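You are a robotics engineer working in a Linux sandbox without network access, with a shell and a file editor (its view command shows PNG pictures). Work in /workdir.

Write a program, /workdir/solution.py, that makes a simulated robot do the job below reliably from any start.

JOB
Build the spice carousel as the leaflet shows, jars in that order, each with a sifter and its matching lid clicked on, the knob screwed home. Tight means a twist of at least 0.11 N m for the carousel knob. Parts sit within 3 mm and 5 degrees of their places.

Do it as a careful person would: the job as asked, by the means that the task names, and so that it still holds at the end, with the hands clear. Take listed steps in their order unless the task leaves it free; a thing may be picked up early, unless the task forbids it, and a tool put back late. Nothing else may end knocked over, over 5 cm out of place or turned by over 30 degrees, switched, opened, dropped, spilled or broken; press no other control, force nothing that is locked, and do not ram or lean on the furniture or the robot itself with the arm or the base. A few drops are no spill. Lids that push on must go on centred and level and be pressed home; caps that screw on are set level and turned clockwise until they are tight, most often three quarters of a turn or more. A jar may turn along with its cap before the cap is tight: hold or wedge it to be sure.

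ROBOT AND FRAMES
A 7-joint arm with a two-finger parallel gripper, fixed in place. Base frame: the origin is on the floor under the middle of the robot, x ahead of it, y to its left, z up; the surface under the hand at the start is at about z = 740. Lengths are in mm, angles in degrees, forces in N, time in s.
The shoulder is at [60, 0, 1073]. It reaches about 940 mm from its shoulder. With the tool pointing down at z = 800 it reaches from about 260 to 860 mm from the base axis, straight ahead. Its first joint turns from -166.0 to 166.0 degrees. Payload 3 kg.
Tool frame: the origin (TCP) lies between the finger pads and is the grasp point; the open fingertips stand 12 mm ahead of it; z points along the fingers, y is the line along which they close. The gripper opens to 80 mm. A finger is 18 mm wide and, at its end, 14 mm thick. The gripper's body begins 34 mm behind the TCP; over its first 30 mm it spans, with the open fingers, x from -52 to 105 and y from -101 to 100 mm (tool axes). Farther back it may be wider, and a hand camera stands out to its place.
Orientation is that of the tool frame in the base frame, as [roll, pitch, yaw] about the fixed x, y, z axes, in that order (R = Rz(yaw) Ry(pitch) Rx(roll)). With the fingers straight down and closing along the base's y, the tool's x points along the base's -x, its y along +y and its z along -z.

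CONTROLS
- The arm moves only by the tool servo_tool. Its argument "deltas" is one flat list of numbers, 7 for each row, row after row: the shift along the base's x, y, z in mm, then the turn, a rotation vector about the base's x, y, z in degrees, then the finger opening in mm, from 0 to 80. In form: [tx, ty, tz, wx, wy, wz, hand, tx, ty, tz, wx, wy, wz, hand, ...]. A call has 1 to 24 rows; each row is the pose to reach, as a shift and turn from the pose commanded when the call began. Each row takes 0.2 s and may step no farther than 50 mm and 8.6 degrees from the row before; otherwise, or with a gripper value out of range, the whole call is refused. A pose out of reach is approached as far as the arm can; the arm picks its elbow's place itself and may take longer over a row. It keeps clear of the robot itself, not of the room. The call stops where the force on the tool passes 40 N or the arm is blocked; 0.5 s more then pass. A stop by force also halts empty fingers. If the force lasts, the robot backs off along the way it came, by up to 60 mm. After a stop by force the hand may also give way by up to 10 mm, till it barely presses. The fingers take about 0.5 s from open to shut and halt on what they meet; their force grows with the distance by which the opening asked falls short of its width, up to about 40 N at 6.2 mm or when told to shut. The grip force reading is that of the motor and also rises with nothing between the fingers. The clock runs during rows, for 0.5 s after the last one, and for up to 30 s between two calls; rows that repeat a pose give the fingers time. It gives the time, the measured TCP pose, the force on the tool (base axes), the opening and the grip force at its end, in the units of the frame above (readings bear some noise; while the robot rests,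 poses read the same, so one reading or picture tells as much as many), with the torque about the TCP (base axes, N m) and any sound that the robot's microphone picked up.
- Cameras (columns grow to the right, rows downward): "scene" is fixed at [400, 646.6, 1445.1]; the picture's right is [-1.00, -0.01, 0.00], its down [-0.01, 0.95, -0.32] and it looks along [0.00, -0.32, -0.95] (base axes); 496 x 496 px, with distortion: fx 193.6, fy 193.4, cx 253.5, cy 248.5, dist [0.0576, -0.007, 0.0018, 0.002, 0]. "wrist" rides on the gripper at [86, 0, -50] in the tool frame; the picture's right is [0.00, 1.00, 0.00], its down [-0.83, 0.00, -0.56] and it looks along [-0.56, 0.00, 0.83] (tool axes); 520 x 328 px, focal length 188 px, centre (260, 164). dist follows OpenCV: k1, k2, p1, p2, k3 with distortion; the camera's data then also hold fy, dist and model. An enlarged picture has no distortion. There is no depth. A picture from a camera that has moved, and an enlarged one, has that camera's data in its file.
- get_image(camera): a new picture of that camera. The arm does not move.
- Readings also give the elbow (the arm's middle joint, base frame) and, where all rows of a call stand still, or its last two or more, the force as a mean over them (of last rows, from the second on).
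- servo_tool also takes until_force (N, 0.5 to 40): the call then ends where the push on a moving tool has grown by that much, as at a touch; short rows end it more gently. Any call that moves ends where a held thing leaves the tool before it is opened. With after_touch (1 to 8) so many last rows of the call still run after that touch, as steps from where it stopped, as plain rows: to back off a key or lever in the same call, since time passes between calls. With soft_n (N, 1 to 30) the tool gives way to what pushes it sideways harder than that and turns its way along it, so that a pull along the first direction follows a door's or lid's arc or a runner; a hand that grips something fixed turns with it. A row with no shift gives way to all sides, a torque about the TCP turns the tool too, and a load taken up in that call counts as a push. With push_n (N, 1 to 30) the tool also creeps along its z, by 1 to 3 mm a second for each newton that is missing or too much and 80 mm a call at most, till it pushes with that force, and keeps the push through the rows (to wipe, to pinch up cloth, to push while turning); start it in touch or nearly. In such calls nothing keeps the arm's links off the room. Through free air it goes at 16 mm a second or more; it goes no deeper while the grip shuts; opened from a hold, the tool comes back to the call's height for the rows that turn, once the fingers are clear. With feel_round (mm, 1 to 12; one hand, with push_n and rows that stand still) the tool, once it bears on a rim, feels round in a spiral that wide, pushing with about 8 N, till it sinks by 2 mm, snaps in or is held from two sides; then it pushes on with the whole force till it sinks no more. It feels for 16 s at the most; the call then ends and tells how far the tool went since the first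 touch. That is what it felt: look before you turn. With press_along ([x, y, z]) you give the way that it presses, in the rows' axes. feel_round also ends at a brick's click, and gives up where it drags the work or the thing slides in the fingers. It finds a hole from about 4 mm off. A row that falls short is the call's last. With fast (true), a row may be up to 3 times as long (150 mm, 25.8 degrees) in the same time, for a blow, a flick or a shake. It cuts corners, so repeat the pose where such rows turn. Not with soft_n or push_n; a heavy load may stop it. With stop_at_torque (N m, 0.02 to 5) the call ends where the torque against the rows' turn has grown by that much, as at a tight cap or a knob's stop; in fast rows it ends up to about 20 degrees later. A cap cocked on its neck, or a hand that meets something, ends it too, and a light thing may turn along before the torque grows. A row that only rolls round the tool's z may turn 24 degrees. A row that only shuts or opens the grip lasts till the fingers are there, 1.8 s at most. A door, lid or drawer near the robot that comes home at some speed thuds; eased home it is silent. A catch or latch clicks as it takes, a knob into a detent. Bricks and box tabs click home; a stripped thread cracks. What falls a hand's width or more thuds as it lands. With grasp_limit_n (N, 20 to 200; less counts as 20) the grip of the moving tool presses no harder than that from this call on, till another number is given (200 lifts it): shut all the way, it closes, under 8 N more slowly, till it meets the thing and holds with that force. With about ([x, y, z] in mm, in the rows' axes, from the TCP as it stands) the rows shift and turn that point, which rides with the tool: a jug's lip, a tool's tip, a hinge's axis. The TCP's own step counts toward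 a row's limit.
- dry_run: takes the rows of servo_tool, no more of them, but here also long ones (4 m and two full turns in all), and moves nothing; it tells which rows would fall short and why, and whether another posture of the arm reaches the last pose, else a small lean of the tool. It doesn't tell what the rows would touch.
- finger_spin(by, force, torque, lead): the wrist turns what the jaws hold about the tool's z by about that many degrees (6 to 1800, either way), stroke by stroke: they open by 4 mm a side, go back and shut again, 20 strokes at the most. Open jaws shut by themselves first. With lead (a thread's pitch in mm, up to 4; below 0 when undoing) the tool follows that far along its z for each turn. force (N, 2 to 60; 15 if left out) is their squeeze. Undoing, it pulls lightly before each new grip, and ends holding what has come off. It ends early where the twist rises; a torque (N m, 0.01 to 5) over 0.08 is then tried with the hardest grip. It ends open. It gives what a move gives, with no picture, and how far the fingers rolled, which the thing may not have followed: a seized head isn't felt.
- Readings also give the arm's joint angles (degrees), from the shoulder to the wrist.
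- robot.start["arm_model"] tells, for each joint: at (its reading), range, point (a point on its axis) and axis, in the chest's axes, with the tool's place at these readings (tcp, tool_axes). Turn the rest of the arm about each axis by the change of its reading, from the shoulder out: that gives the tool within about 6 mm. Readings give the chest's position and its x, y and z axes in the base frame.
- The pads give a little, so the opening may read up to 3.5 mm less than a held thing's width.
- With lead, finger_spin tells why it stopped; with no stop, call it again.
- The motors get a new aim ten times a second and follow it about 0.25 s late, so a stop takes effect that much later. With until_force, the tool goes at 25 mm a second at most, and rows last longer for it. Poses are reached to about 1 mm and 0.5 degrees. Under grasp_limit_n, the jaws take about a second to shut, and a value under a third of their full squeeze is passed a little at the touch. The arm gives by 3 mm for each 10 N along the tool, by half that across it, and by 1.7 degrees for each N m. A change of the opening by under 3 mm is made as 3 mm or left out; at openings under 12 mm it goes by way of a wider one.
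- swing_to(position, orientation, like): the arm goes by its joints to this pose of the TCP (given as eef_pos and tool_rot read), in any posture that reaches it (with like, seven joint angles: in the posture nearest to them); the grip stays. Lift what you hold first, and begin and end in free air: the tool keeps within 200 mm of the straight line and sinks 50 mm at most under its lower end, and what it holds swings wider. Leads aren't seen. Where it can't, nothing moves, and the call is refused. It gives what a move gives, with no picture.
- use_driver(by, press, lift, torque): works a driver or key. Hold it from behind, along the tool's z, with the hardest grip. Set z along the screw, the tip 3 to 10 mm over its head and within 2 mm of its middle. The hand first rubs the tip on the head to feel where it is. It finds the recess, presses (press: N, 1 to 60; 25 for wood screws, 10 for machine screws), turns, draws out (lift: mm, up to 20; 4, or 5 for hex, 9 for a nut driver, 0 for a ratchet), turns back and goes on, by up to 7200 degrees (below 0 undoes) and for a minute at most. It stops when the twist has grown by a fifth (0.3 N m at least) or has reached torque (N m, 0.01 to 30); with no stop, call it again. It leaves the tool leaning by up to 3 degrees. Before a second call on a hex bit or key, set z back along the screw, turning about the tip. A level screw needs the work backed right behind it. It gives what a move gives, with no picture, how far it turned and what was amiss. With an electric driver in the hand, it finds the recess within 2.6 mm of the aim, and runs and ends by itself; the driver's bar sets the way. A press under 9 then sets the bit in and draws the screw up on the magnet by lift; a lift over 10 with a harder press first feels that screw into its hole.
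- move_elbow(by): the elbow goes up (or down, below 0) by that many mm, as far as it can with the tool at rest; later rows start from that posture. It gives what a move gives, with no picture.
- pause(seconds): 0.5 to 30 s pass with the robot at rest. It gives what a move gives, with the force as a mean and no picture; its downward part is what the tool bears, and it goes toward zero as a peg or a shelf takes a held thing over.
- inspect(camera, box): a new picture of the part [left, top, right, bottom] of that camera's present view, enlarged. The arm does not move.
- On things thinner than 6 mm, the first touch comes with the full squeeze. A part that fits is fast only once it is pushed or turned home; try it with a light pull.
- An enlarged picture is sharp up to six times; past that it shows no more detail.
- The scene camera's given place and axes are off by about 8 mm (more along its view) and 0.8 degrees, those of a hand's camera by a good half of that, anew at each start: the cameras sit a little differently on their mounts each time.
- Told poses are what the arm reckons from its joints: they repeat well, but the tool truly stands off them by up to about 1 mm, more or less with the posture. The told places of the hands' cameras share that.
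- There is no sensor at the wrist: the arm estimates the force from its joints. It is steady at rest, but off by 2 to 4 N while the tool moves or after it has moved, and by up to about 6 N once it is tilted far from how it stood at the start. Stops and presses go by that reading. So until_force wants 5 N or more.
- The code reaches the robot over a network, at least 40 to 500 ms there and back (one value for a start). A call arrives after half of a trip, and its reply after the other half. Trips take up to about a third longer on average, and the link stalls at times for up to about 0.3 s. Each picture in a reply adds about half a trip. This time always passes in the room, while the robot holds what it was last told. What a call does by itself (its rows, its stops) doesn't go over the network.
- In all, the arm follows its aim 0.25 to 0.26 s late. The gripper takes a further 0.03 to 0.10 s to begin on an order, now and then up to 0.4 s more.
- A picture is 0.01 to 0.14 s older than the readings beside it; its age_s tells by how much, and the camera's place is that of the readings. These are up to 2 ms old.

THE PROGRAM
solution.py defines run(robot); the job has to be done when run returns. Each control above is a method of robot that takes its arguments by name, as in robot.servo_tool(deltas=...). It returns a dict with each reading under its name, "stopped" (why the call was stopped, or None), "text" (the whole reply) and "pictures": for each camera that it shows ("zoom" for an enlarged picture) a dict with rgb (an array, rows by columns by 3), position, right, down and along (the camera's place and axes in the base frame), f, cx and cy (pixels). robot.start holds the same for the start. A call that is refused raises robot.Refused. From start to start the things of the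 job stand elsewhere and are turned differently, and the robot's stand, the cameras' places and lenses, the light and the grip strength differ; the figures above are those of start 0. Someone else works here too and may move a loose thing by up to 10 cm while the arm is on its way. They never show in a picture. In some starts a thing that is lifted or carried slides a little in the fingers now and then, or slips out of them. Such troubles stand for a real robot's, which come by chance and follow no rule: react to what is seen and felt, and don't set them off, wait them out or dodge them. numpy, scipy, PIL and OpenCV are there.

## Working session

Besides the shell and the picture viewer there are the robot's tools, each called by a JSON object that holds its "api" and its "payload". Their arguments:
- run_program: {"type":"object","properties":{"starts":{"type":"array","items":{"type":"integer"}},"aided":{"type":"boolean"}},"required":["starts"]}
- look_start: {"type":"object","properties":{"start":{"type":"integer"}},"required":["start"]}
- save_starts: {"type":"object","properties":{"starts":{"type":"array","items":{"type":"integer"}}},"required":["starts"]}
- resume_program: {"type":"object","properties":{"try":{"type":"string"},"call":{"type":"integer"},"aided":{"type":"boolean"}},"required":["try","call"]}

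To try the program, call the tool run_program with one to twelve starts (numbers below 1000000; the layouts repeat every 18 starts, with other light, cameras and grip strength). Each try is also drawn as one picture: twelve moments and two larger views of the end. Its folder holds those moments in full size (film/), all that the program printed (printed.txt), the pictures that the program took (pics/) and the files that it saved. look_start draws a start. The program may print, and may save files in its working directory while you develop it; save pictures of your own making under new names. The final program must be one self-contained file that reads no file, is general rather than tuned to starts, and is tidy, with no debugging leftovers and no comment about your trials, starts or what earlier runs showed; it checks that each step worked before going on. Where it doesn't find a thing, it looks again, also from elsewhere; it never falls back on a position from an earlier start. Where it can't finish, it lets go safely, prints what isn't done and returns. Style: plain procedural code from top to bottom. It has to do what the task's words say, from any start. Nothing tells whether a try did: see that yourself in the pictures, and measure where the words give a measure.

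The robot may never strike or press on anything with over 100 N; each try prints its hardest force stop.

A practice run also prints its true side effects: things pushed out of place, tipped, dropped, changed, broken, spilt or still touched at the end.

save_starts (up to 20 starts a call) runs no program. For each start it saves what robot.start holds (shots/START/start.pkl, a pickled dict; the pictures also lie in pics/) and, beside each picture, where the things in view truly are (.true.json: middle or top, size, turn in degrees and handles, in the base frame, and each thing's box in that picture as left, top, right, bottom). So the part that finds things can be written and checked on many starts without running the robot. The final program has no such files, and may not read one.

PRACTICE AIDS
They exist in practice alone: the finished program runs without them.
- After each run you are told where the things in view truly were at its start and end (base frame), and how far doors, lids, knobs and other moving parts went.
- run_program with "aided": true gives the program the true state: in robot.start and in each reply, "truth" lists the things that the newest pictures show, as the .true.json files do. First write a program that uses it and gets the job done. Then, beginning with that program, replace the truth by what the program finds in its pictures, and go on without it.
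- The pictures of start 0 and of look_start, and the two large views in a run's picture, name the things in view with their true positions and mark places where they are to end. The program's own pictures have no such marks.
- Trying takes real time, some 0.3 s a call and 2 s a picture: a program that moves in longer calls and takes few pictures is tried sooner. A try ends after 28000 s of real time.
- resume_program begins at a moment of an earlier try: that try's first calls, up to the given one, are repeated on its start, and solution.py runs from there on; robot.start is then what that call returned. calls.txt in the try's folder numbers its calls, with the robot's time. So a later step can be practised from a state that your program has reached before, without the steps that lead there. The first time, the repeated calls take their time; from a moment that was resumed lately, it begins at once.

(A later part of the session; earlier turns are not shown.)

```bash
cd /workdir && sed -n 420,900p core.py
```

```text
                parts = (np.arange(count)[:, None] + 0.5) / count
                for sign in (-1, 1):
                    out = level(np.degrees(np.arctan2(eye[1], eye[0]) + sign * np.arccos(cosine)))
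                    points.append((r + parts * dr) * out + (z + parts * dz) * UP)
                    tangents.append(np.tile(dr * out + dz * UP, (count, 1)) / np.hypot(dr, dz))
    shown = ~hidden(shape, np.vstack(points), eye)
    return np.vstack(points)[shown], np.vstack(tangents)[shown]


def upright(foot, spin=0.0):
    """A pose is the foot's x, y, z, the tilt about x and y, and the spin about the part's own axis."""
    return np.array([*foot, 0.0, 0.0, spin])


def turn_of(pose):
    return (Rotation.from_rotvec([pose[3], pose[4], 0], degrees=True)
            * Rotation.from_euler("z", pose[5], degrees=True)).as_matrix()


def normals_of(view, points, tangents):
    along = project(view, points + 0.1 * tangents) - project(view, points)
    return along[:, ::-1] * (1, -1) / (np.linalg.norm(along, axis=1)[:, None] + 1e-9)


def edges_of(view, shape, pose):
    """The part's edge points in sight: in its own frame, in the picture, and their normals there."""
    turn = turn_of(pose)
    own, tangents = outline(shape, (camera_of(view)[0] - pose[:3]) @ turn)
    points = own @ turn.T + pose[:3]
    seen = in_sight(view, points)
    return own[seen], project(view, points)[seen], normals_of(view, points, tangents @ turn.T)[seen]


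def agreement(view, pixels, normals):
    """For each point, from -1 to 1: is there an edge that runs the expected way?"""
    doubled = np.stack([normals[..., 0] ** 2 - normals[..., 1] ** 2, 2 * normals[..., 0] * normals[..., 1]], -1)
    return (sample(view["field"], pixels) * doubled).sum(-1) * in_frame(view, pixels)


def match(view, shape, pose):
    _, pixels, normals = edges_of(view, shape, pose)
    return float(agreement(view, pixels, normals).mean()) if len(pixels) > 12 else 0.0


def scan(view, shape, pose, span, step, directions=np.eye(3)[:2]):
    """The best score among poses shifted on a grid, and that pose."""
    own, _, normals = edges_of(view, shape, pose)
    if len(own) < 12:
        return 0.0, pose
    ticks = np.arange(-np.ceil(span / step), np.ceil(span / step) + 1) * step
    shifts = np.stack(np.meshgrid(ticks, ticks), -1).reshape(-1, 2) @ directions
    scores = agreement(view, project(view, own @ turn_of(pose).T + pose[:3] + shifts[:, None]), normals).mean(1)
    return float(scores.max()), pose + np.r_[shifts[scores.argmax()], 0, 0, 0]


def best_of(results):
    return max(results, key=lambda result: result[0])


def nearest_edges(view, shape, pose, window):
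    """Pairs each edge point of the part with the strongest step across it."""
    own, pixels, normals = edges_of(view, shape, pose)
    if len(own) < 12:
        return own, pixels, normals, np.zeros(len(own))
    offsets = np.arange(-window - 0.75, window + 0.76, 0.125)
    profile = sample(view["smooth"], pixels[:, None] + normals[:, None] * offsets[:, None])
    steps, offsets = np.linalg.norm(profile[:, 12:] - profile[:, :-12], axis=2) / 1.5, offsets[6:-6]
    strongest, peak = steps.max(1), offsets[steps.argmax(1)]
    near = np.clip(steps - 0.85 * strongest[:, None], 0, None) * (np.abs(offsets - peak[:, None]) < 1.5)
    found = pixels + normals * ((near * offsets).sum(1) / (near.sum(1) + 1e-9))[:, None]
    weights = strongest / (strongest + 5 * view["grain"]) * np.clip(agreement(view, found, normals), 0, 1)
    return own, found, normals, weights * (np.abs(peak) < window - 0.1)


def misses(view, pose, pairs, error=None):
    own, found, normals, weights = pairs
    return weights * ((project(view, own @ turn_of(pose).T + pose[:3], error) - found) * normals).sum(1)


def refine(view, shape, pose, slack, windows=(3, 2, 1.5)):
    """Fits the pose to the edges; slack says how far each of its numbers may be off. Gives score and pose."""
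    ways = np.diag(np.array(slack, float))[np.array(slack) > 0]
    change = np.zeros(len(ways))
    for window in windows:
        pairs = nearest_edges(view, shape, pose + change @ ways, window)
        change = least_squares(lambda c: np.r_[c, misses(view, pose + c @ ways, pairs)],
                               change, loss="soft_l1", f_scale=0.3, max_nfev=15).x
    return match(view, shape, pose + change @ ways), pose + change @ ways


def locate(view, shape, pose, span):
    """Finds an upright part whose height is known, within span of a guess. Gives score and pose."""
    pixel = np.linalg.norm(pose[:3] + UP * HEIGHT[shape] - view["place"]) / view["f"]
    step = max(1.5 * pixel, span / 45)
    pose = scan(view, "plate" if shape == "deck" else shape, pose, span, step)[1]
    spins = np.arange(-36, 36, 1.5) if shape == "deck" else [0]
    pose = best_of(scan(view, shape, pose + upright(np.zeros(3), spin), 2 * step, 0.7 * pixel) for spin in spins)[1]
    return refine(view, shape, pose, [20, 20, 0, 0, 0, 10 * (shape == "deck")])


def tone(view, middle, radius):
    """The usual colour along a level circle, in logs: brightness, red to green, green to blue."""
    pixels = project(view, middle + radius * circle(24))
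    red, green, blue = np.log(np.median(sample(view["rgb"], pixels), axis=0) + 4.0)
    return np.array([(red + green + blue) / 3, red - green, green - blue])


def likeness(view, name, pose):
    """From 0 to 1: are the colours at this pose those of the part, standing on the base's table?"""
    shape = shape_of(name)
    if shape in ("base", "deck"):
        return 1.0
    tint = np.array(TINT.get(name) or TINT[shape])
    top, middle = (tone(view, pose[:3] + UP * MARK[shape][1], radius) for radius in (9, 2.5))
    table = tone(view, pose[:3], RADIUS[shape] + 22)
    off = np.r_[(top - table - tint[:3]) / ((0.5, 0.15, 0.2) + np.abs(tint[:3]) * (0, 0.4, 0.4)),
                (max(middle[0] - top[0], -0.8) - tint[3]) / 0.55, (table - room["table tone"])[1:] / 0.19]
    return 1 / (1 + np.nansum(off ** 4))


# ---------------------------------------------------------------- finding the parts

def overlook(robot, angle):
    """A view straight down on the table in this direction, with the fingers out of the picture."""
    arm["grip"] = 80.0
    travel(robot, polar(angle, 630, TABLE + 400) - attitude(angle + 90, 34) @ arm["lens"]["place"], angle + 90, 34)
    return enlarge(robot, np.tile(arm["lens"]["size"], 2) * (0.177, 0.03, 0.823, 0.676))


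def circle_scores(view, shape):
    """How well the shape's mark fits round each pixel of a view straight down."""
    radius, height = MARK[shape]
    size = radius * view["f"] / (view["place"][2] - TABLE - height)
    span = np.arange(-int(size) - 3, int(size) + 4)
    offsets = span[None, :] + 1j * span[:, None] + 1e-9
    band = np.exp(-0.5 * (np.abs(offsets) - size) ** 2)
    kernel = band * (offsets / np.abs(offsets)) ** 2 / band.sum()
    return sum(cv2.filter2D(view["field"][..., k], -1, part, borderType=cv2.BORDER_CONSTANT)
               for k, part in enumerate((kernel.real, kernel.imag)))


def is_free(pose, shape):
    return clearance(np.array([[*pose[:3], RADIUS[shape]]]), posts_of()) > -8


def candidates(views, shape):
    """Free places on the table where the views agree on the shape's mark, the best first."""
    eyes = np.array([view["place"][:2] for view in views])
    xs, ys = (np.arange(low - 380, high + 380, 2.0) for low, high in zip(eyes.min(0), eyes.max(0)))
    grid = np.stack([*np.meshgrid(xs, ys), np.full((len(ys), len(xs)), TABLE + MARK[shape][1])], -1)
    total, seen = 0.0, 0.4
    for view in views:
        pixels = project(view, grid)
        inside = in_frame(view, pixels)
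        total, seen = total + inside * sample(circle_scores(view, shape), pixels)[..., 0], seen + inside
    scores = total / seen * (np.abs(np.linalg.norm(grid[..., :2] - SHOULDER[:2], axis=2) - 610) < 340)
    peaks = (scores == cv2.dilate(scores, np.ones((15, 15)))) & (scores > 0.15)
    poses = [upright(at_height(point, TABLE)) for point in grid[peaks][np.argsort(-scores[peaks])]]
    return [pose for pose in poses if is_free(pose, shape)]


def search(views, names):
    """Adds those of the parts to the known things that the views show; the best matches choose first."""
    options = []
    for shape in sorted({shape_of(name) for name in names}):
        for guess in candidates(views, shape)[:4 if RADIUS[shape] > 50 else 45]:
            body = guess[:3] + np.vstack([circle(8) * RADIUS[shape] + UP * z for z in (0, MARK[shape][1])])
            whole = [view for view in views if in_frame(view, project(view, body)).mean() > 0.8]
            whole = sorted(whole, key=lambda view: apart(view["place"], guess))[:2]
            if not whole:
                continue
            pose = locate(whole[0], shape, guess, 6)[1]
            fits = [(*scan(view, shape, pose, 3, 0.75), view) for view in whole]
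            for name in [name for name in names if shape_of(name) == shape]:
                scores = [score * likeness(view, name, seen) for score, seen, view in fits]
                options.append(((max(scores) + np.mean(scores)) / 2, name, pose))
    for score, name, pose in sorted(options, key=lambda option: -option[0]):
        if score > GOOD_MATCH and name not in things and is_free(pose, shape_of(name)):
            things[name] = pose


def find(robot, names, views, angles):
    """Looks for the parts in these views, and then in new ones toward these angles until it has them all."""
    angles = [angle for angle in angles if abs(angle) < 150]
    while True:
        search(views, [name for name in names if name not in things])
        missing = [name for name in names if name not in things]
        if not missing:
            return
        if not angles:
            raise Trouble(f"not found: {', '.join(missing)}")
        views += [overlook(robot, angle) for angle in angles[:2]]
        angles = angles[2:]


def find_again(robot, name):
    """Looks for a part that isn't where it was, ever farther from there."""
    last = things.pop(name)
    angles = sorted(room["headings"], key=lambda angle: abs(angle - heading(last)))
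    try:
        find(robot, [name], [overlook(robot, heading(last) + turn) for turn in (-6, 6)], angles)
    finally:
        things.setdefault(name, last)


def find_leaflet(robot):
    """Fits the frame lines of the leaflet that stands behind the base. Gives its lower edge's middle and its axes."""
    half = LEAFLET_WIDTH / 2
    lines = [(across, up, 1, 0) for up in (0, 96, 183) for across in np.linspace(-half, half, 24)]
    for across, low, high in ((-half, 0, 270), (half, 0, 270), (-102, 8, 183), (51, 8, 96), (0, 96, 183), (102, 96, 183)):
        lines += [(across, up, 0, 1) for up in np.arange(low + 4, high, 10)]
    lines = np.array(lines)
    for turn in (0, -18, 18):
        angle = heading(things["base"]) + turn
        travel(robot, polar(angle, 540, TABLE + 280), angle, 0)
        view = make_view(robot.get_image(camera="wrist")["pictures"]["wrist"])
        shifts = np.stack(np.meshgrid(np.arange(730, 980, 3), np.arange(-200, 201, 4)), -1).reshape(-1, 2)
        feet = at_height(SHOULDER, TABLE) + shifts @ [level(angle), level(angle + 90)]
        fits = []
        for facing in angle + np.arange(-36, 36.1, 1.5):
            points, tangents = (part @ leaflet_axes(facing)[:2] for part in (lines[:, :2], lines[:, 2:]))
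            normals = normals_of(view, points + feet.mean(0), tangents)
            scores = agreement(view, project(view, points + feet[:, None]), normals).mean(1)
            fits.append((scores.max(), feet[scores.argmax()], facing))
        score, foot, facing = best_of(fits)
        if score > 0.27:
            return foot, leaflet_axes(facing)
    raise Trouble("not found: leaflet")


def view_deck_all_round(robot):
    """Views of the deck from several sides and heights, each with the deck's pose in it."""
    deck, views = things["deck"], []
    for turn, lean, height in ((0, 15, 390), (-80, 0, 310), (80, 25, 290), (170, 35, 320), (170, 10, 390)):
        yaw = heading(deck) + turn
        for lean in (lean, lean - 10, lean - 20):
            eye = at_height(deck, TABLE + height) - level(yaw) * height * np.tan(np.radians(30 - lean))
            tcp = eye - attitude(yaw, lean) @ arm["lens"]["place"]
            tcp = polar(heading(tcp), np.clip(reach(tcp), 360, 700), max(tcp[2], CLEAR + 15))
            if posture(tcp, yaw, lean) and -110 < yaw - heading(tcp) < 200:
                travel(robot, tcp, yaw, lean)
                view = look(robot, "deck", deck, 25)
                views.append((view, locate(view, "deck", deck, 22)[1]))
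                break
    return views


def calibrate(robot):
    """Measures the error of the camera's mount: it is the one with which all views of the deck agree."""
    for _ in range(3):
        views, poses = zip(*view_deck_all_round(robot))
        fit = np.r_[np.zeros(7), np.mean(poses, axis=0)[[0, 1, 5]]]
        for window in (2, 2.5, 1.5):
            pairs = [nearest_edges(view, "deck", pose, window) for view, pose in zip(views, poses)]
            fit = least_squares(
                lambda x: np.concatenate([x[:7] / (4, 4, 4, 0.5, 0.5, 0.5, 0.5)] + [
                    misses(view, upright([*x[7:9], TABLE], x[9]), pair, x[:7]) for view, pair in zip(views, pairs)]),
                fit, loss="soft_l1", f_scale=0.3).x
            arm["camera error"] = fit[:7]
            poses = [upright([*fit[7:9], TABLE], fit[9])] * len(views)
        if min(match(view, "deck", poses[0]) for view in views) > GOOD_MATCH:
            things["deck"] = poses[0]
            return
        arm["camera error"] = np.zeros(7)
        find_again(robot, "deck")
    raise Trouble("the views of the deck don't agree")


def survey(robot):
    """Finds the base, the leaflet and all parts, round the place that the scene camera looks at."""
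    scene = robot.start["pictures"]["scene"]
    place, along = np.array(scene["position"]), np.array(scene["along"])
    aim = heading(place + along * (TABLE - place[2]) / along[2])
    side = -1 if heading(arm["tcp"]) > aim else 1
    room["headings"] = aim + side * np.arange(-75, 76, 15)
    views = [overlook(robot, angle) for angle in room["headings"]]
    further = aim + np.array([90, 105, -90, -105, *np.arange(-82.5, 83, 15)]) * side
    find(robot, ["base", "deck"], views, further)
    base = things["base"][:3]
    room["table tone"] = tone(min(views, key=lambda view: apart(view["place"], base)), base, 125)
    calibrate(robot)
    room["leaflet"] = find_leaflet(robot)
    find(robot, STEPS, views, further)
    room["table"] = cv2.convexHull(np.float32([pose[:2] for pose in things.values()]))


# ---------------------------------------------------------------- picking up and setting down

def hold_height(shape, lean):
    return max(HOLD[shape], least_height(lean) + (7 if shape == "sifter" else 2))


def spread(shape):
    return WIDTH[shape] + (10 if shape == "deck" else 14)


def holding(shape):
    return abs(arm["reply"]["opening"] - (WIDTH[shape] - 1.7)) < 3.5


def foot_offset():
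    """From the tool's point to the foot of the part in the hand."""
    return arm["axes"] @ arm["load"]["foot"]


def plan_grip(name, posts):
    """How to get at a part: (yaw, lean, opening, from its foot to the tool's point), or None.

    Where room or reach are short the hand leans otherwise, stops a little short of the part, or
    stands aside of a low one, which the closing jaws then slide to their middle.
    """
    shape, foot, options = shape_of(name), things[name][:3], []
    leans = [LEAN[shape]] + [lean for lean in (25, 32, 38, 44, 50, 12, -12, -25) if lean != LEAN[shape]]
    sides = [(0, aside) for aside in (-13, 13) if HEIGHT[shape] < 40 and WIDTH[shape] < 46]
    for short, aside in [(0, 0), (5, 0)] + sides:
        for lean in leans + [0] * (shape not in ("jar", "knob")):
            opening = 80.0 if aside else spread(shape)
            offset = UP * hold_height(shape, lean) - short * level(heading(foot))
            gap, yaw = choose_yaw(foot + offset, lean, opening, posts, aside)
            if gap > 0:
                options.append((gap, yaw, lean, opening, offset + aside * level(yaw + 90)))
            if gap > 6:
                return options[-1][1:]
    return best_of(options)[1:] if options else None


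def make_room(robot, name):
    """Moves the loose part away that bars the way to this one."""
    loose = [other for other in STEPS if other != name and other not in room["mounted"]]
    for other in sorted(loose, key=lambda other: apart(things[other], things[name]))[:3]:
        if plan_grip(name, posts_of(name, other)) and plan_grip(other, posts_of(other)):
            pick(robot, other)
            return set_down(robot, away_from=things[name])
    raise Trouble(f"the hand can't get at the {name}")


def pick(robot, name):
    """Finds a part, also where it has been moved, grips it and lifts it."""
    shape = shape_of(name)
    for _ in range(6):
        known, plan = things[name], plan_grip(name, posts_of(name))
        if not plan:
            make_room(robot, name)
            continue
        yaw, lean, opening, offset = plan
        arm["grip"] = 80.0
        travel(robot, known[:3] + offset + UP * (150 if shape == "deck" else 85), yaw, lean)
        score, seen = locate(look(robot, shape, known, 22), shape, known, 20)
        if score < FAIR_MATCH:
            find_again(robot, name)
            continue
        things[name] = seen
        if apart(seen, known) > 5:
            continue

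        arm["grip"] = opening
        follow(robot, (seen[:3] + offset + UP * max(12, HEIGHT[shape] + 24 - offset[2]), yaw, lean))
        score, close = locate(look(robot, shape, seen, 8), shape, seen, 6)
        if score > FAIR_MATCH and apart(close, seen) < 3:
            grasp = close[:3] + offset
            shift(robot, grasp - arm["tcp"], step=4, until_force=9)
            if arm["tcp"][2] < grasp[2] + 2:
                set_grip(robot, 0)
                foot = (close[:3] - arm["tcp"]) @ arm["axes"] * (1, 0, 1)
                if holding(shape):
                    shift(robot, UP * 20, step=10)
                if holding(shape):
                    arm["load"] = dict(name=name, foot=foot, spin=close[5] - yaw, lean=lean)
                    return
                set_grip(robot, opening)
        rise(robot)
    raise Trouble(f"no grip on the {name}")


def let_go(robot, shape):
    set_grip(robot, WIDTH[shape] + 9)
    if arm["reply"]["opening"] < WIDTH[shape] + 4:
        raise Trouble("the fingers don't open")
    arm["load"] = None
    rise(robot)


def set_down(robot, away_from=SHOULDER):
    """Sets the held part on a free place of the table, where it can be gripped with the lean that mounting needs."""
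    name, lean, hold = arm["load"]["name"], arm["load"]["lean"], -foot_offset()[2]
    shape, posts, origin = shape_of(name), posts_of(name), at_height(things[name], TABLE)
    spots = [polar(heading(origin) + turn, radius, TABLE) for turn in range(-60, 61, 3) for radius in range(480, 741, 20)]
    spots = [origin] + [spot for spot in spots if cv2.pointPolygonTest(room["table"], (spot[0], spot[1]), False) > 0]
    gaps = [clearance(np.array([[*spot, RADIUS[shape]]]), posts) for spot in spots]
    ranked = sorted(zip(gaps, spots), key=lambda pair: 0.05 * apart(pair[1], origin) - min(pair[0], 55))
    for spot in [spot for gap, spot in ranked if gap > 3 and apart(spot, away_from) > 260][:40]:
        gap, yaw = choose_yaw(spot + UP * hold, lean, spread(shape), posts)
        if gap > 7 and choose_yaw(spot + UP * hold_height(shape, LEAN[shape]), LEAN[shape], spread(shape), posts)[0] > 9:
            travel(robot, spot + UP * (hold + 20), yaw, lean)
            touch_down(robot, TABLE + hold - 1)
            things[name] = upright(at_height(arm["tcp"] + foot_offset(), TABLE), arm["load"]["spin"] + yaw)
            return let_go(robot, shape)
    raise Trouble(f"no room to set the {name} down")


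def fetch(robot, name):
    """Takes a part with the lean that mounting it needs; one that is hard to get at is first moved."""
    for _ in range(3):
        pick(robot, name)
        if arm["load"]["lean"] == LEAN[shape_of(name)]:
            return
        set_down(robot)
    raise Trouble(f"no fitting grip on the {name}")


def free_hand(robot):
    """After a mishap: sets down what the hand still holds, and goes up."""
    shift(robot, np.zeros(3))
    if arm["load"]:
        name = arm["load"]["name"]
        if holding(shape_of(name)):
            return set_down(robot)
        things[name] = upright(at_height(arm["tcp"], TABLE))
    arm["load"], arm["grip"] = None, min(arm["reply"]["opening"], 80.0)
    rise(robot)


# ---------------------------------------------------------------- mounting

def seat_of(name):
    """The pose of a part in the carousel."""
    shape, spin = shape_of(name), things["deck"][5]
    foot = at_height(things["base"], TABLE + SEAT[shape])
    if shape in ONTO:
        foot += POCKET_CIRCLE * level(spin + 72 * SPICES.index(name.split()[0]))
    return upright(foot, spin)


def move_carousel(centre, spin):
    """Takes note of where the carousel is and how its deck is turned, with all that is on it."""
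    things["base"] = upright(at_height(centre, TABLE))
    if "deck" in room["mounted"]:
        things["deck"][5] = spin
    for name in room["mounted"]:
        things[name] = seat_of(name)


def find_carousel(robot):
    top = "deck" if "deck" in room["mounted"] else "base"
    for turn in (0, -10, 10):
        score, pose = locate(overlook(robot, heading(things[top]) + turn), top, things[top], 115)
        if score > FAIR_MATCH:
            return move_carousel(pose, pose[5])
    raise Trouble("not found: carousel")


def fit_load(view, shape):
    """The held part's score and pose in a view. Of poses that fit alike, the level one nearest the expected wins."""
    ahead, side, foot = level(arm["yaw"]), level(arm["yaw"] + 90), foot_offset()
    fits = []
    for tilt, play in [(0, 0)] + [(tilt, 3) for tilt in range(-12, 13, 3)]:
        guess = np.r_[arm["tcp"] + Rotation.from_rotvec(tilt * side, degrees=True).apply(foot),
                      tilt * side[:2], arm["load"]["spin"] + arm["yaw"]]
        for span in (2, 9):
            pose = scan(view, shape, guess, span, 0.4, np.array([ahead, UP]))[1]
            score, pose = refine(view, shape, pose, [5, 5, 3, play, play, 3 * (shape == "deck")], (5, 3, 2, 1.5))
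            fits.append((score - 0.02 * play - 0.006 * np.linalg.norm(pose[:3] - guess[:3]), score, pose))
    return best_of(fits)[1:]


def measure_load(robot, shape):
    """Sees how the part sits in the fingers, and turns the hand until the part is level."""
    for _ in range(3):
        if not holding(shape):
            raise Trouble("it slipped out")
        score, pose = fit_load(look(robot, shape, upright(arm["tcp"] + foot_offset()), 11), shape)
        tilt = pose[3:5] @ level(arm["yaw"] + 90)[:2]
        if score < FAIR_MATCH:
            break
        arm["load"]["foot"] = (pose[:3] - arm["tcp"]) @ arm["axes"]
        if abs(tilt) < (4 if shape in ("sifter", "knob") else 2):
            return
        if shape == "knob":
            break
        arm["load"]["lean"] = arm["lean"] - tilt
        follow(robot, (arm["tcp"], arm["yaw"], arm["load"]["lean"]))
```

```bash
cd /workdir && sed -n 900,1040p core.py; cat devlog.py; cat ed.py; cat mkresume.py; ls
```

```text
        follow(robot, (arm["tcp"], arm["yaw"], arm["load"]["lean"]))
    raise Trouble("it sits badly in the fingers")


def line_up(robot, name):
    """Brings the held part's foot just above what it goes onto, measuring both in pictures from one place."""
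    shape, seat = shape_of(name), seat_of(name)
    target = ONTO.get(shape, "rod")
    goal = upright(at_height(seat, TABLE + SEAT[target]))
    hold, lean = -foot_offset()[2], arm["load"]["lean"]
    posts = np.array([post for post in posts_of(name) if apart(post, seat) > 8 or post[2] > 30])
    lowest = at_height(seat, max(seat[2] + hold, LOWEST_ON_ROD))
    beyond = 18 if shape in ONTO else RADIUS[shape] + (-10 if shape == "knob" else 25)
    gap, yaw = choose_yaw(lowest, lean, WIDTH[shape] + 9, posts, beyond=beyond, enough=12)
    if gap < 0:
        raise Trouble("the hand can't get at its place")
    travel(robot, at_height(seat, CLEAR + 6 + hold) + level(yaw) * beyond, yaw, lean)
    measure_load(robot, shape)

    score, found = locate(look(robot, target, goal, 10), target, goal, 7)
    if score < FAIR_MATCH:
        raise Trouble(f"the {target} isn't where it was")
    if target == "rod":
        move_carousel(found, things["deck"][5])
    else:
        turn = np.cross(goal[:3] - things["base"][:3], found[:3] - goal[:3])[2] / POCKET_CIRCLE ** 2
        move_carousel(things["base"], things["deck"][5] + np.degrees(turn))
    over = found[:3] + UP * (HEIGHT[target] + 5) - foot_offset()
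    shift(robot, at_height(over, arm["tcp"][2]) - arm["tcp"], rest=0)
    shift(robot, over + UP * 3 - arm["tcp"], step=25)
    shift(robot, over - arm["tcp"])


def lower(robot, shape):
    """Lowers the part onto its seat, or as far down the rod as the hand can go. Feels round where it catches."""
    rest = TABLE + SEAT[shape] + THREAD_LENGTH * (shape == "knob")
    floor = max(rest - foot_offset()[2] - 1.5, LOWEST_ON_ROD)
    entered = max(floor, arm["tcp"][2] - 20)
    for _ in range(3):
        if not holding(shape):
            raise Trouble("it slipped out")
        if arm["tcp"][2] < entered + 4.5 or touch_down(robot, entered) < 4.5:
            break
        shift(robot, np.zeros(3), rest=3, push_n=8, feel_round=3, press_along=[0, 0, -1])
    else:
        raise Trouble("it doesn't go on")
    for _ in range(3):
        if arm["tcp"][2] > floor + (3 if floor > LOWEST_ON_ROD else 8):
            touch_down(robot, floor, step=5, force=9)


def click_lid(robot):
    """Presses the held lid, harder each time, until it snaps on."""
    for force in (20, 28, 35):
        if not arm["snapped"]:
            touch_down(robot, arm["tcp"][2] - 25, step=1.5, force=force)
    if not arm["snapped"]:
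        raise Trouble("it doesn't click on")


def screw_knob(robot):
    """Turns the knob down its thread until it is tight."""
    for _ in range(5):
        reply = take(robot.finger_spin(by=720, force=15, torque=KNOB_TORQUE, lead=THREAD_PITCH))
        if "torque" in (reply["stopped"] or ""):
            return
    raise Trouble("it doesn't get tight")


def put_on(robot, name):
    shape = shape_of(name)
    fetch(robot, name)
    arm["snapped"] = False
    line_up(robot, name)
    lower(robot, shape)
    if shape == "lid":
        click_lid(robot)
    if shape == "knob":
        screw_knob(robot)
    things[name] = upright(at_height(seat_of(name), TABLE + SEAT[shape]), arm["load"]["spin"] + arm["yaw"])
    let_go(robot, shape)


def in_place(robot, name):
    """Looks whether the part sits in its place, if need be once more after finding the carousel anew."""
    shape = shape_of(name)
    for lean in (LEAN[shape], 12):
        seat = seat_of(name)
        tcp = at_height(seat, max(CLEAR + 15, seat[2] + HOLD[shape] + 70))
        arm["grip"] = 80.0
        travel(robot, tcp, choose_yaw(tcp, lean, 80, posts_of(name))[1], lean)
        score, pose = locate(look(robot, shape, seat, 14), shape, seat, 9)
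        if score > FAIR_MATCH and apart(pose, seat) < 8:
            things[name] = pose
            return True
        find_carousel(robot)
    return False


def mount(robot, name):
    for _ in range(5):
        try:
            put_on(robot, name)
        except Trouble as trouble:
            print(f"{name}: {trouble}")
            free_hand(robot)
            find_carousel(robot)
            continue
        if in_place(robot, name):
            return room["mounted"].append(name)
        print(f"{name}: it isn't in its place")
    raise Trouble(f"the {name} can't be mounted")


def begin(robot):
    things.clear()
    room.update(leaflet=None, mounted=[])
    arm.update(grip=80.0, load=None, snapped=False)
    take(robot.start)
    view = make_view(robot.start["pictures"]["wrist"])
    arm["lens"] = dict(f=view["f"], centre=view["centre"], size=view["size"],
                       place=(view["place"] - arm["tcp"]) @ arm["axes"], axes=arm["axes"].T @ view["axes"])
    arm["camera error"] = np.zeros(7)
    arm["model"] = {key: np.array(value) for key, value in robot.start["arm_model"].items()}


def run(robot):
    begin(robot)
    try:
        survey(robot)
        for name in STEPS:
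            mount(robot, name)
        shift(robot, UP * 80)
        print("The carousel is built.")
    except (Trouble, robot.Refused) as trouble:
        left = [name for name in STEPS if name not in room["mounted"]]
        print(f"Stopped: {trouble}. Not done: {', '.join(left)}.")
        free_hand(robot)


# ---- development logging (not part of the final program)
import traceback, time as _time
_log = open('log.txt', 'w')
def L(*a):
    print(f"{arm.get('reply',{}).get('time',0):6.1f} c{_calls[0]:<4d}", *a, file=_log, flush=True)
_calls = [0]; _pics = [0]
def _r(x, n=1): return np.round(np.asarray(x, float), n).tolist()
_take = take
def take(reply):
    _take(reply)
    extra = [l[:110] for l in reply['text'].split('\n') if l.startswith(('stopped', 'heard', 'felt', 'fingers rolled', 'the '))]
    if extra: L('   !', _r(arm['tcp']), 'F', reply['wrist_force'], 'open', reply['opening'], extra)
    return reply
class _Robot:
    def __init__(s, r): s._r = r
    def __getattr__(s, k):
        v = getattr(s._r, k)
        if k in ('start', 'Refused'): return v
        def f(**kw):
            _calls[0] += 1
            out = v(**kw)
            if k == 'move_elbow': L('   elbow', arm['reply']['joint angles'], '->', out['joint angles'], _r(np.array(out['eef_pos']) - arm['tcp']))
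            return out
        return f
def _wrap(name, before=None, after=None):
    g = globals()[name]
    def f(*a, **k):
        if before: before(*a, **k)
        out = g(*a, **k)
        if after: after(out, *a, **k)
        return out
    globals()[name] = f
_quiet = [False]
_wrap('search', lambda *a: _quiet.__setitem__(0, True), lambda o, v, n: (_quiet.__setitem__(0, False), L('search', len(v), {m: _r(things[m][:2], 0) if m in things else None for m in n})))
_wrap('locate', None, lambda o, v, sh, p, span: _quiet[0] or L('   see', sh, span, 'score %.2f' % o[0], 'd', _r((o[1] - p)[[0, 1, 5]], 2)))
_wrap('fit_load', None, lambda o, v, sh: L('   held', sh, 'score %.2f' % o[0], 'd', _r((o[1][:3] - arm['tcp'] - foot_offset()) @ attitude(arm['yaw'], 0) * (-1, 1, -1), 2), 'tilt', _r(np.r_[o[1][3:5], 0] @ attitude(arm['yaw'], 0))[:2]))
_wrap('calibrate', None, lambda o, r: L('calib', _r(arm['camera error'], 2)))
_wrap('find_leaflet', None, lambda o, r: L('leaflet', _r(o[0], 0), _r(o[1][1], 2)))
_wrap('plan_grip', None, lambda o, n, p: L('pick', n, _r(things[n][:3], 0), 'r%.0f' % reach(things[n]), o and ('turn %.0f lean %.0f' % (o[0] - heading(things[n]), o[1]), _r(o[3]))))
_wrap('touch_down', None, lambda o, r, z, *a, **k: L('   down left %.1f' % o, 'foot %.1f' % (arm['tcp'][2] + foot_offset()[2] - TABLE), 'F', arm['reply']['wrist_force'], 'open', arm['reply']['opening']))
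_wrap('line_up', None, lambda o, r, n: L('   over turn %.0f lean %.1f' % (arm['yaw'] - heading(arm['tcp']), arm['lean']), 'F', arm['reply']['wrist_force'], 'open', arm['reply']['opening']))
_wrap('set_down', lambda *a, **k: L('set_down', arm['load']['name']))
_wrap('free_hand', lambda r: L('TROUBLE', traceback.format_exc().strip().split('\n')[-1], [l.split()[-1] for l in traceback.format_exc().split('\n') if l.startswith('  File') and not l.endswith(' f')], _r(arm['tcp']), arm['reply']['opening']))
_wrap('in_place', None, lambda o, r, n: L('PLACED' if o else 'NOT PLACED', n))
import pickle as _pickle, copy as _copy
_states = {}
def _save(r, n):
    a = dict(arm, reply={k: v for k, v in arm['reply'].items() if k != 'pictures'})
    _states[_calls[0]] = _copy.deepcopy((n, a, room, things))
    _pickle.dump(_states, open('states.pkl', 'wb'))
    L('STATE', n)
_wrap('put_on', _save)
_follow = follow
def follow(robot, *goals):
    try:
        _follow(robot, *goals)
    except Trouble:
        L('   SHORT', [(_r(p), round(y - heading(p)), round(l)) for p, y, l in goals], 'at', _r(arm['tcp']), round(arm['yaw'] - heading(arm['tcp'])), round(arm['lean']), arm['reply']['joint angles'])
        raise
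_run = run
def run(robot):
    _run(_Robot(robot))
    L('END', len(room['mounted']), {n: _r(things[n][:2]) for n in ('base',) if n in things})
class Ed:
    def __init__(s,f='core.py'): s.f=f; s.t=open(f).read()
    def rep(s,a,b,n=1):
        assert s.t.count(a)==n,(a,s.t.count(a)); s.t=s.t.replace(a,b)
    def func(s,name,new):
        a=s.t.index('def '+name+'('); b=s.t.find('\n\n\n',a)
        s.t=s.t[:a]+new.strip('\n')+(s.t[b:] if b>0 else '\n')
    def before(s,name,new):
        a=s.t.index('def '+name+'('); s.t=s.t[:a]+new.strip('\n')+'\n\n\n'+s.t[a:]
    def drop(s,name):
        a=s.t.index('def '+name+'('); b=s.t.find('\n\n\n',a); s.t=s.t[:a]+s.t[b+3:]
    def save(s): open(s.f,'w').write(s.t)
"""mkresume.py TRY CALL [extra.py]: builds solution.py that restores the state saved at CALL."""
import sys,pickle,base64
t,c=sys.argv[1],int(sys.argv[2])
S=pickle.load(open(f'/workdir/runs/{t}/states.pkl','rb'))
assert c in S, {k:v[0] for k,v in S.items()}
b=base64.b64encode(pickle.dumps(S[c])).decode()
out=open('/workdir/core.py').read()+open('/workdir/devlog.py').read()+f'''
import base64 as _b64
def begin(robot):
    n, a, r, t = _pickle.loads(_b64.b64decode("{b}"))
    arm.update(a); room.update(r); things.update(t); _calls[0] = {c}
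def survey(robot): pass
_mount = mount
def mount(robot, name):
    if name not in room['mounted'] and len(room['mounted']) < _UNTIL: _mount(robot, name)
_UNTIL = 99
'''
if len(sys.argv)>3: out+=open(sys.argv[3]).read()
open('/workdir/solution.py','w').write(out)
print('resume',t,c,S[c][0])
cal1.npy
core.py
core_v1.py
d1.py
d10.py
d2.py
d3.py
d4.py
d5.py
d6.py
d7.py
d8.py
d9.py
dev.py
devlog.py
ed.py
exp1.py
exp2.py
exp3.py
exp4.py
exp5.py
f1.py
find.py
g.py
g2.py
h1.py
h2.py
h3.py
h4.py
h5.py
h6.py
leaf.json
lib.py
lids.json
main.py
meas.py
meas2.py
meas3.py
mk2.sh
mkresume.py
model.py
mont.py
o1.txt
o2.txt
off.py
off2.py
pics
runs
s1.py
s2.py
shots
solution.py
st.py
start0
t1.py
t2.py
truth.py
v
work.py
```

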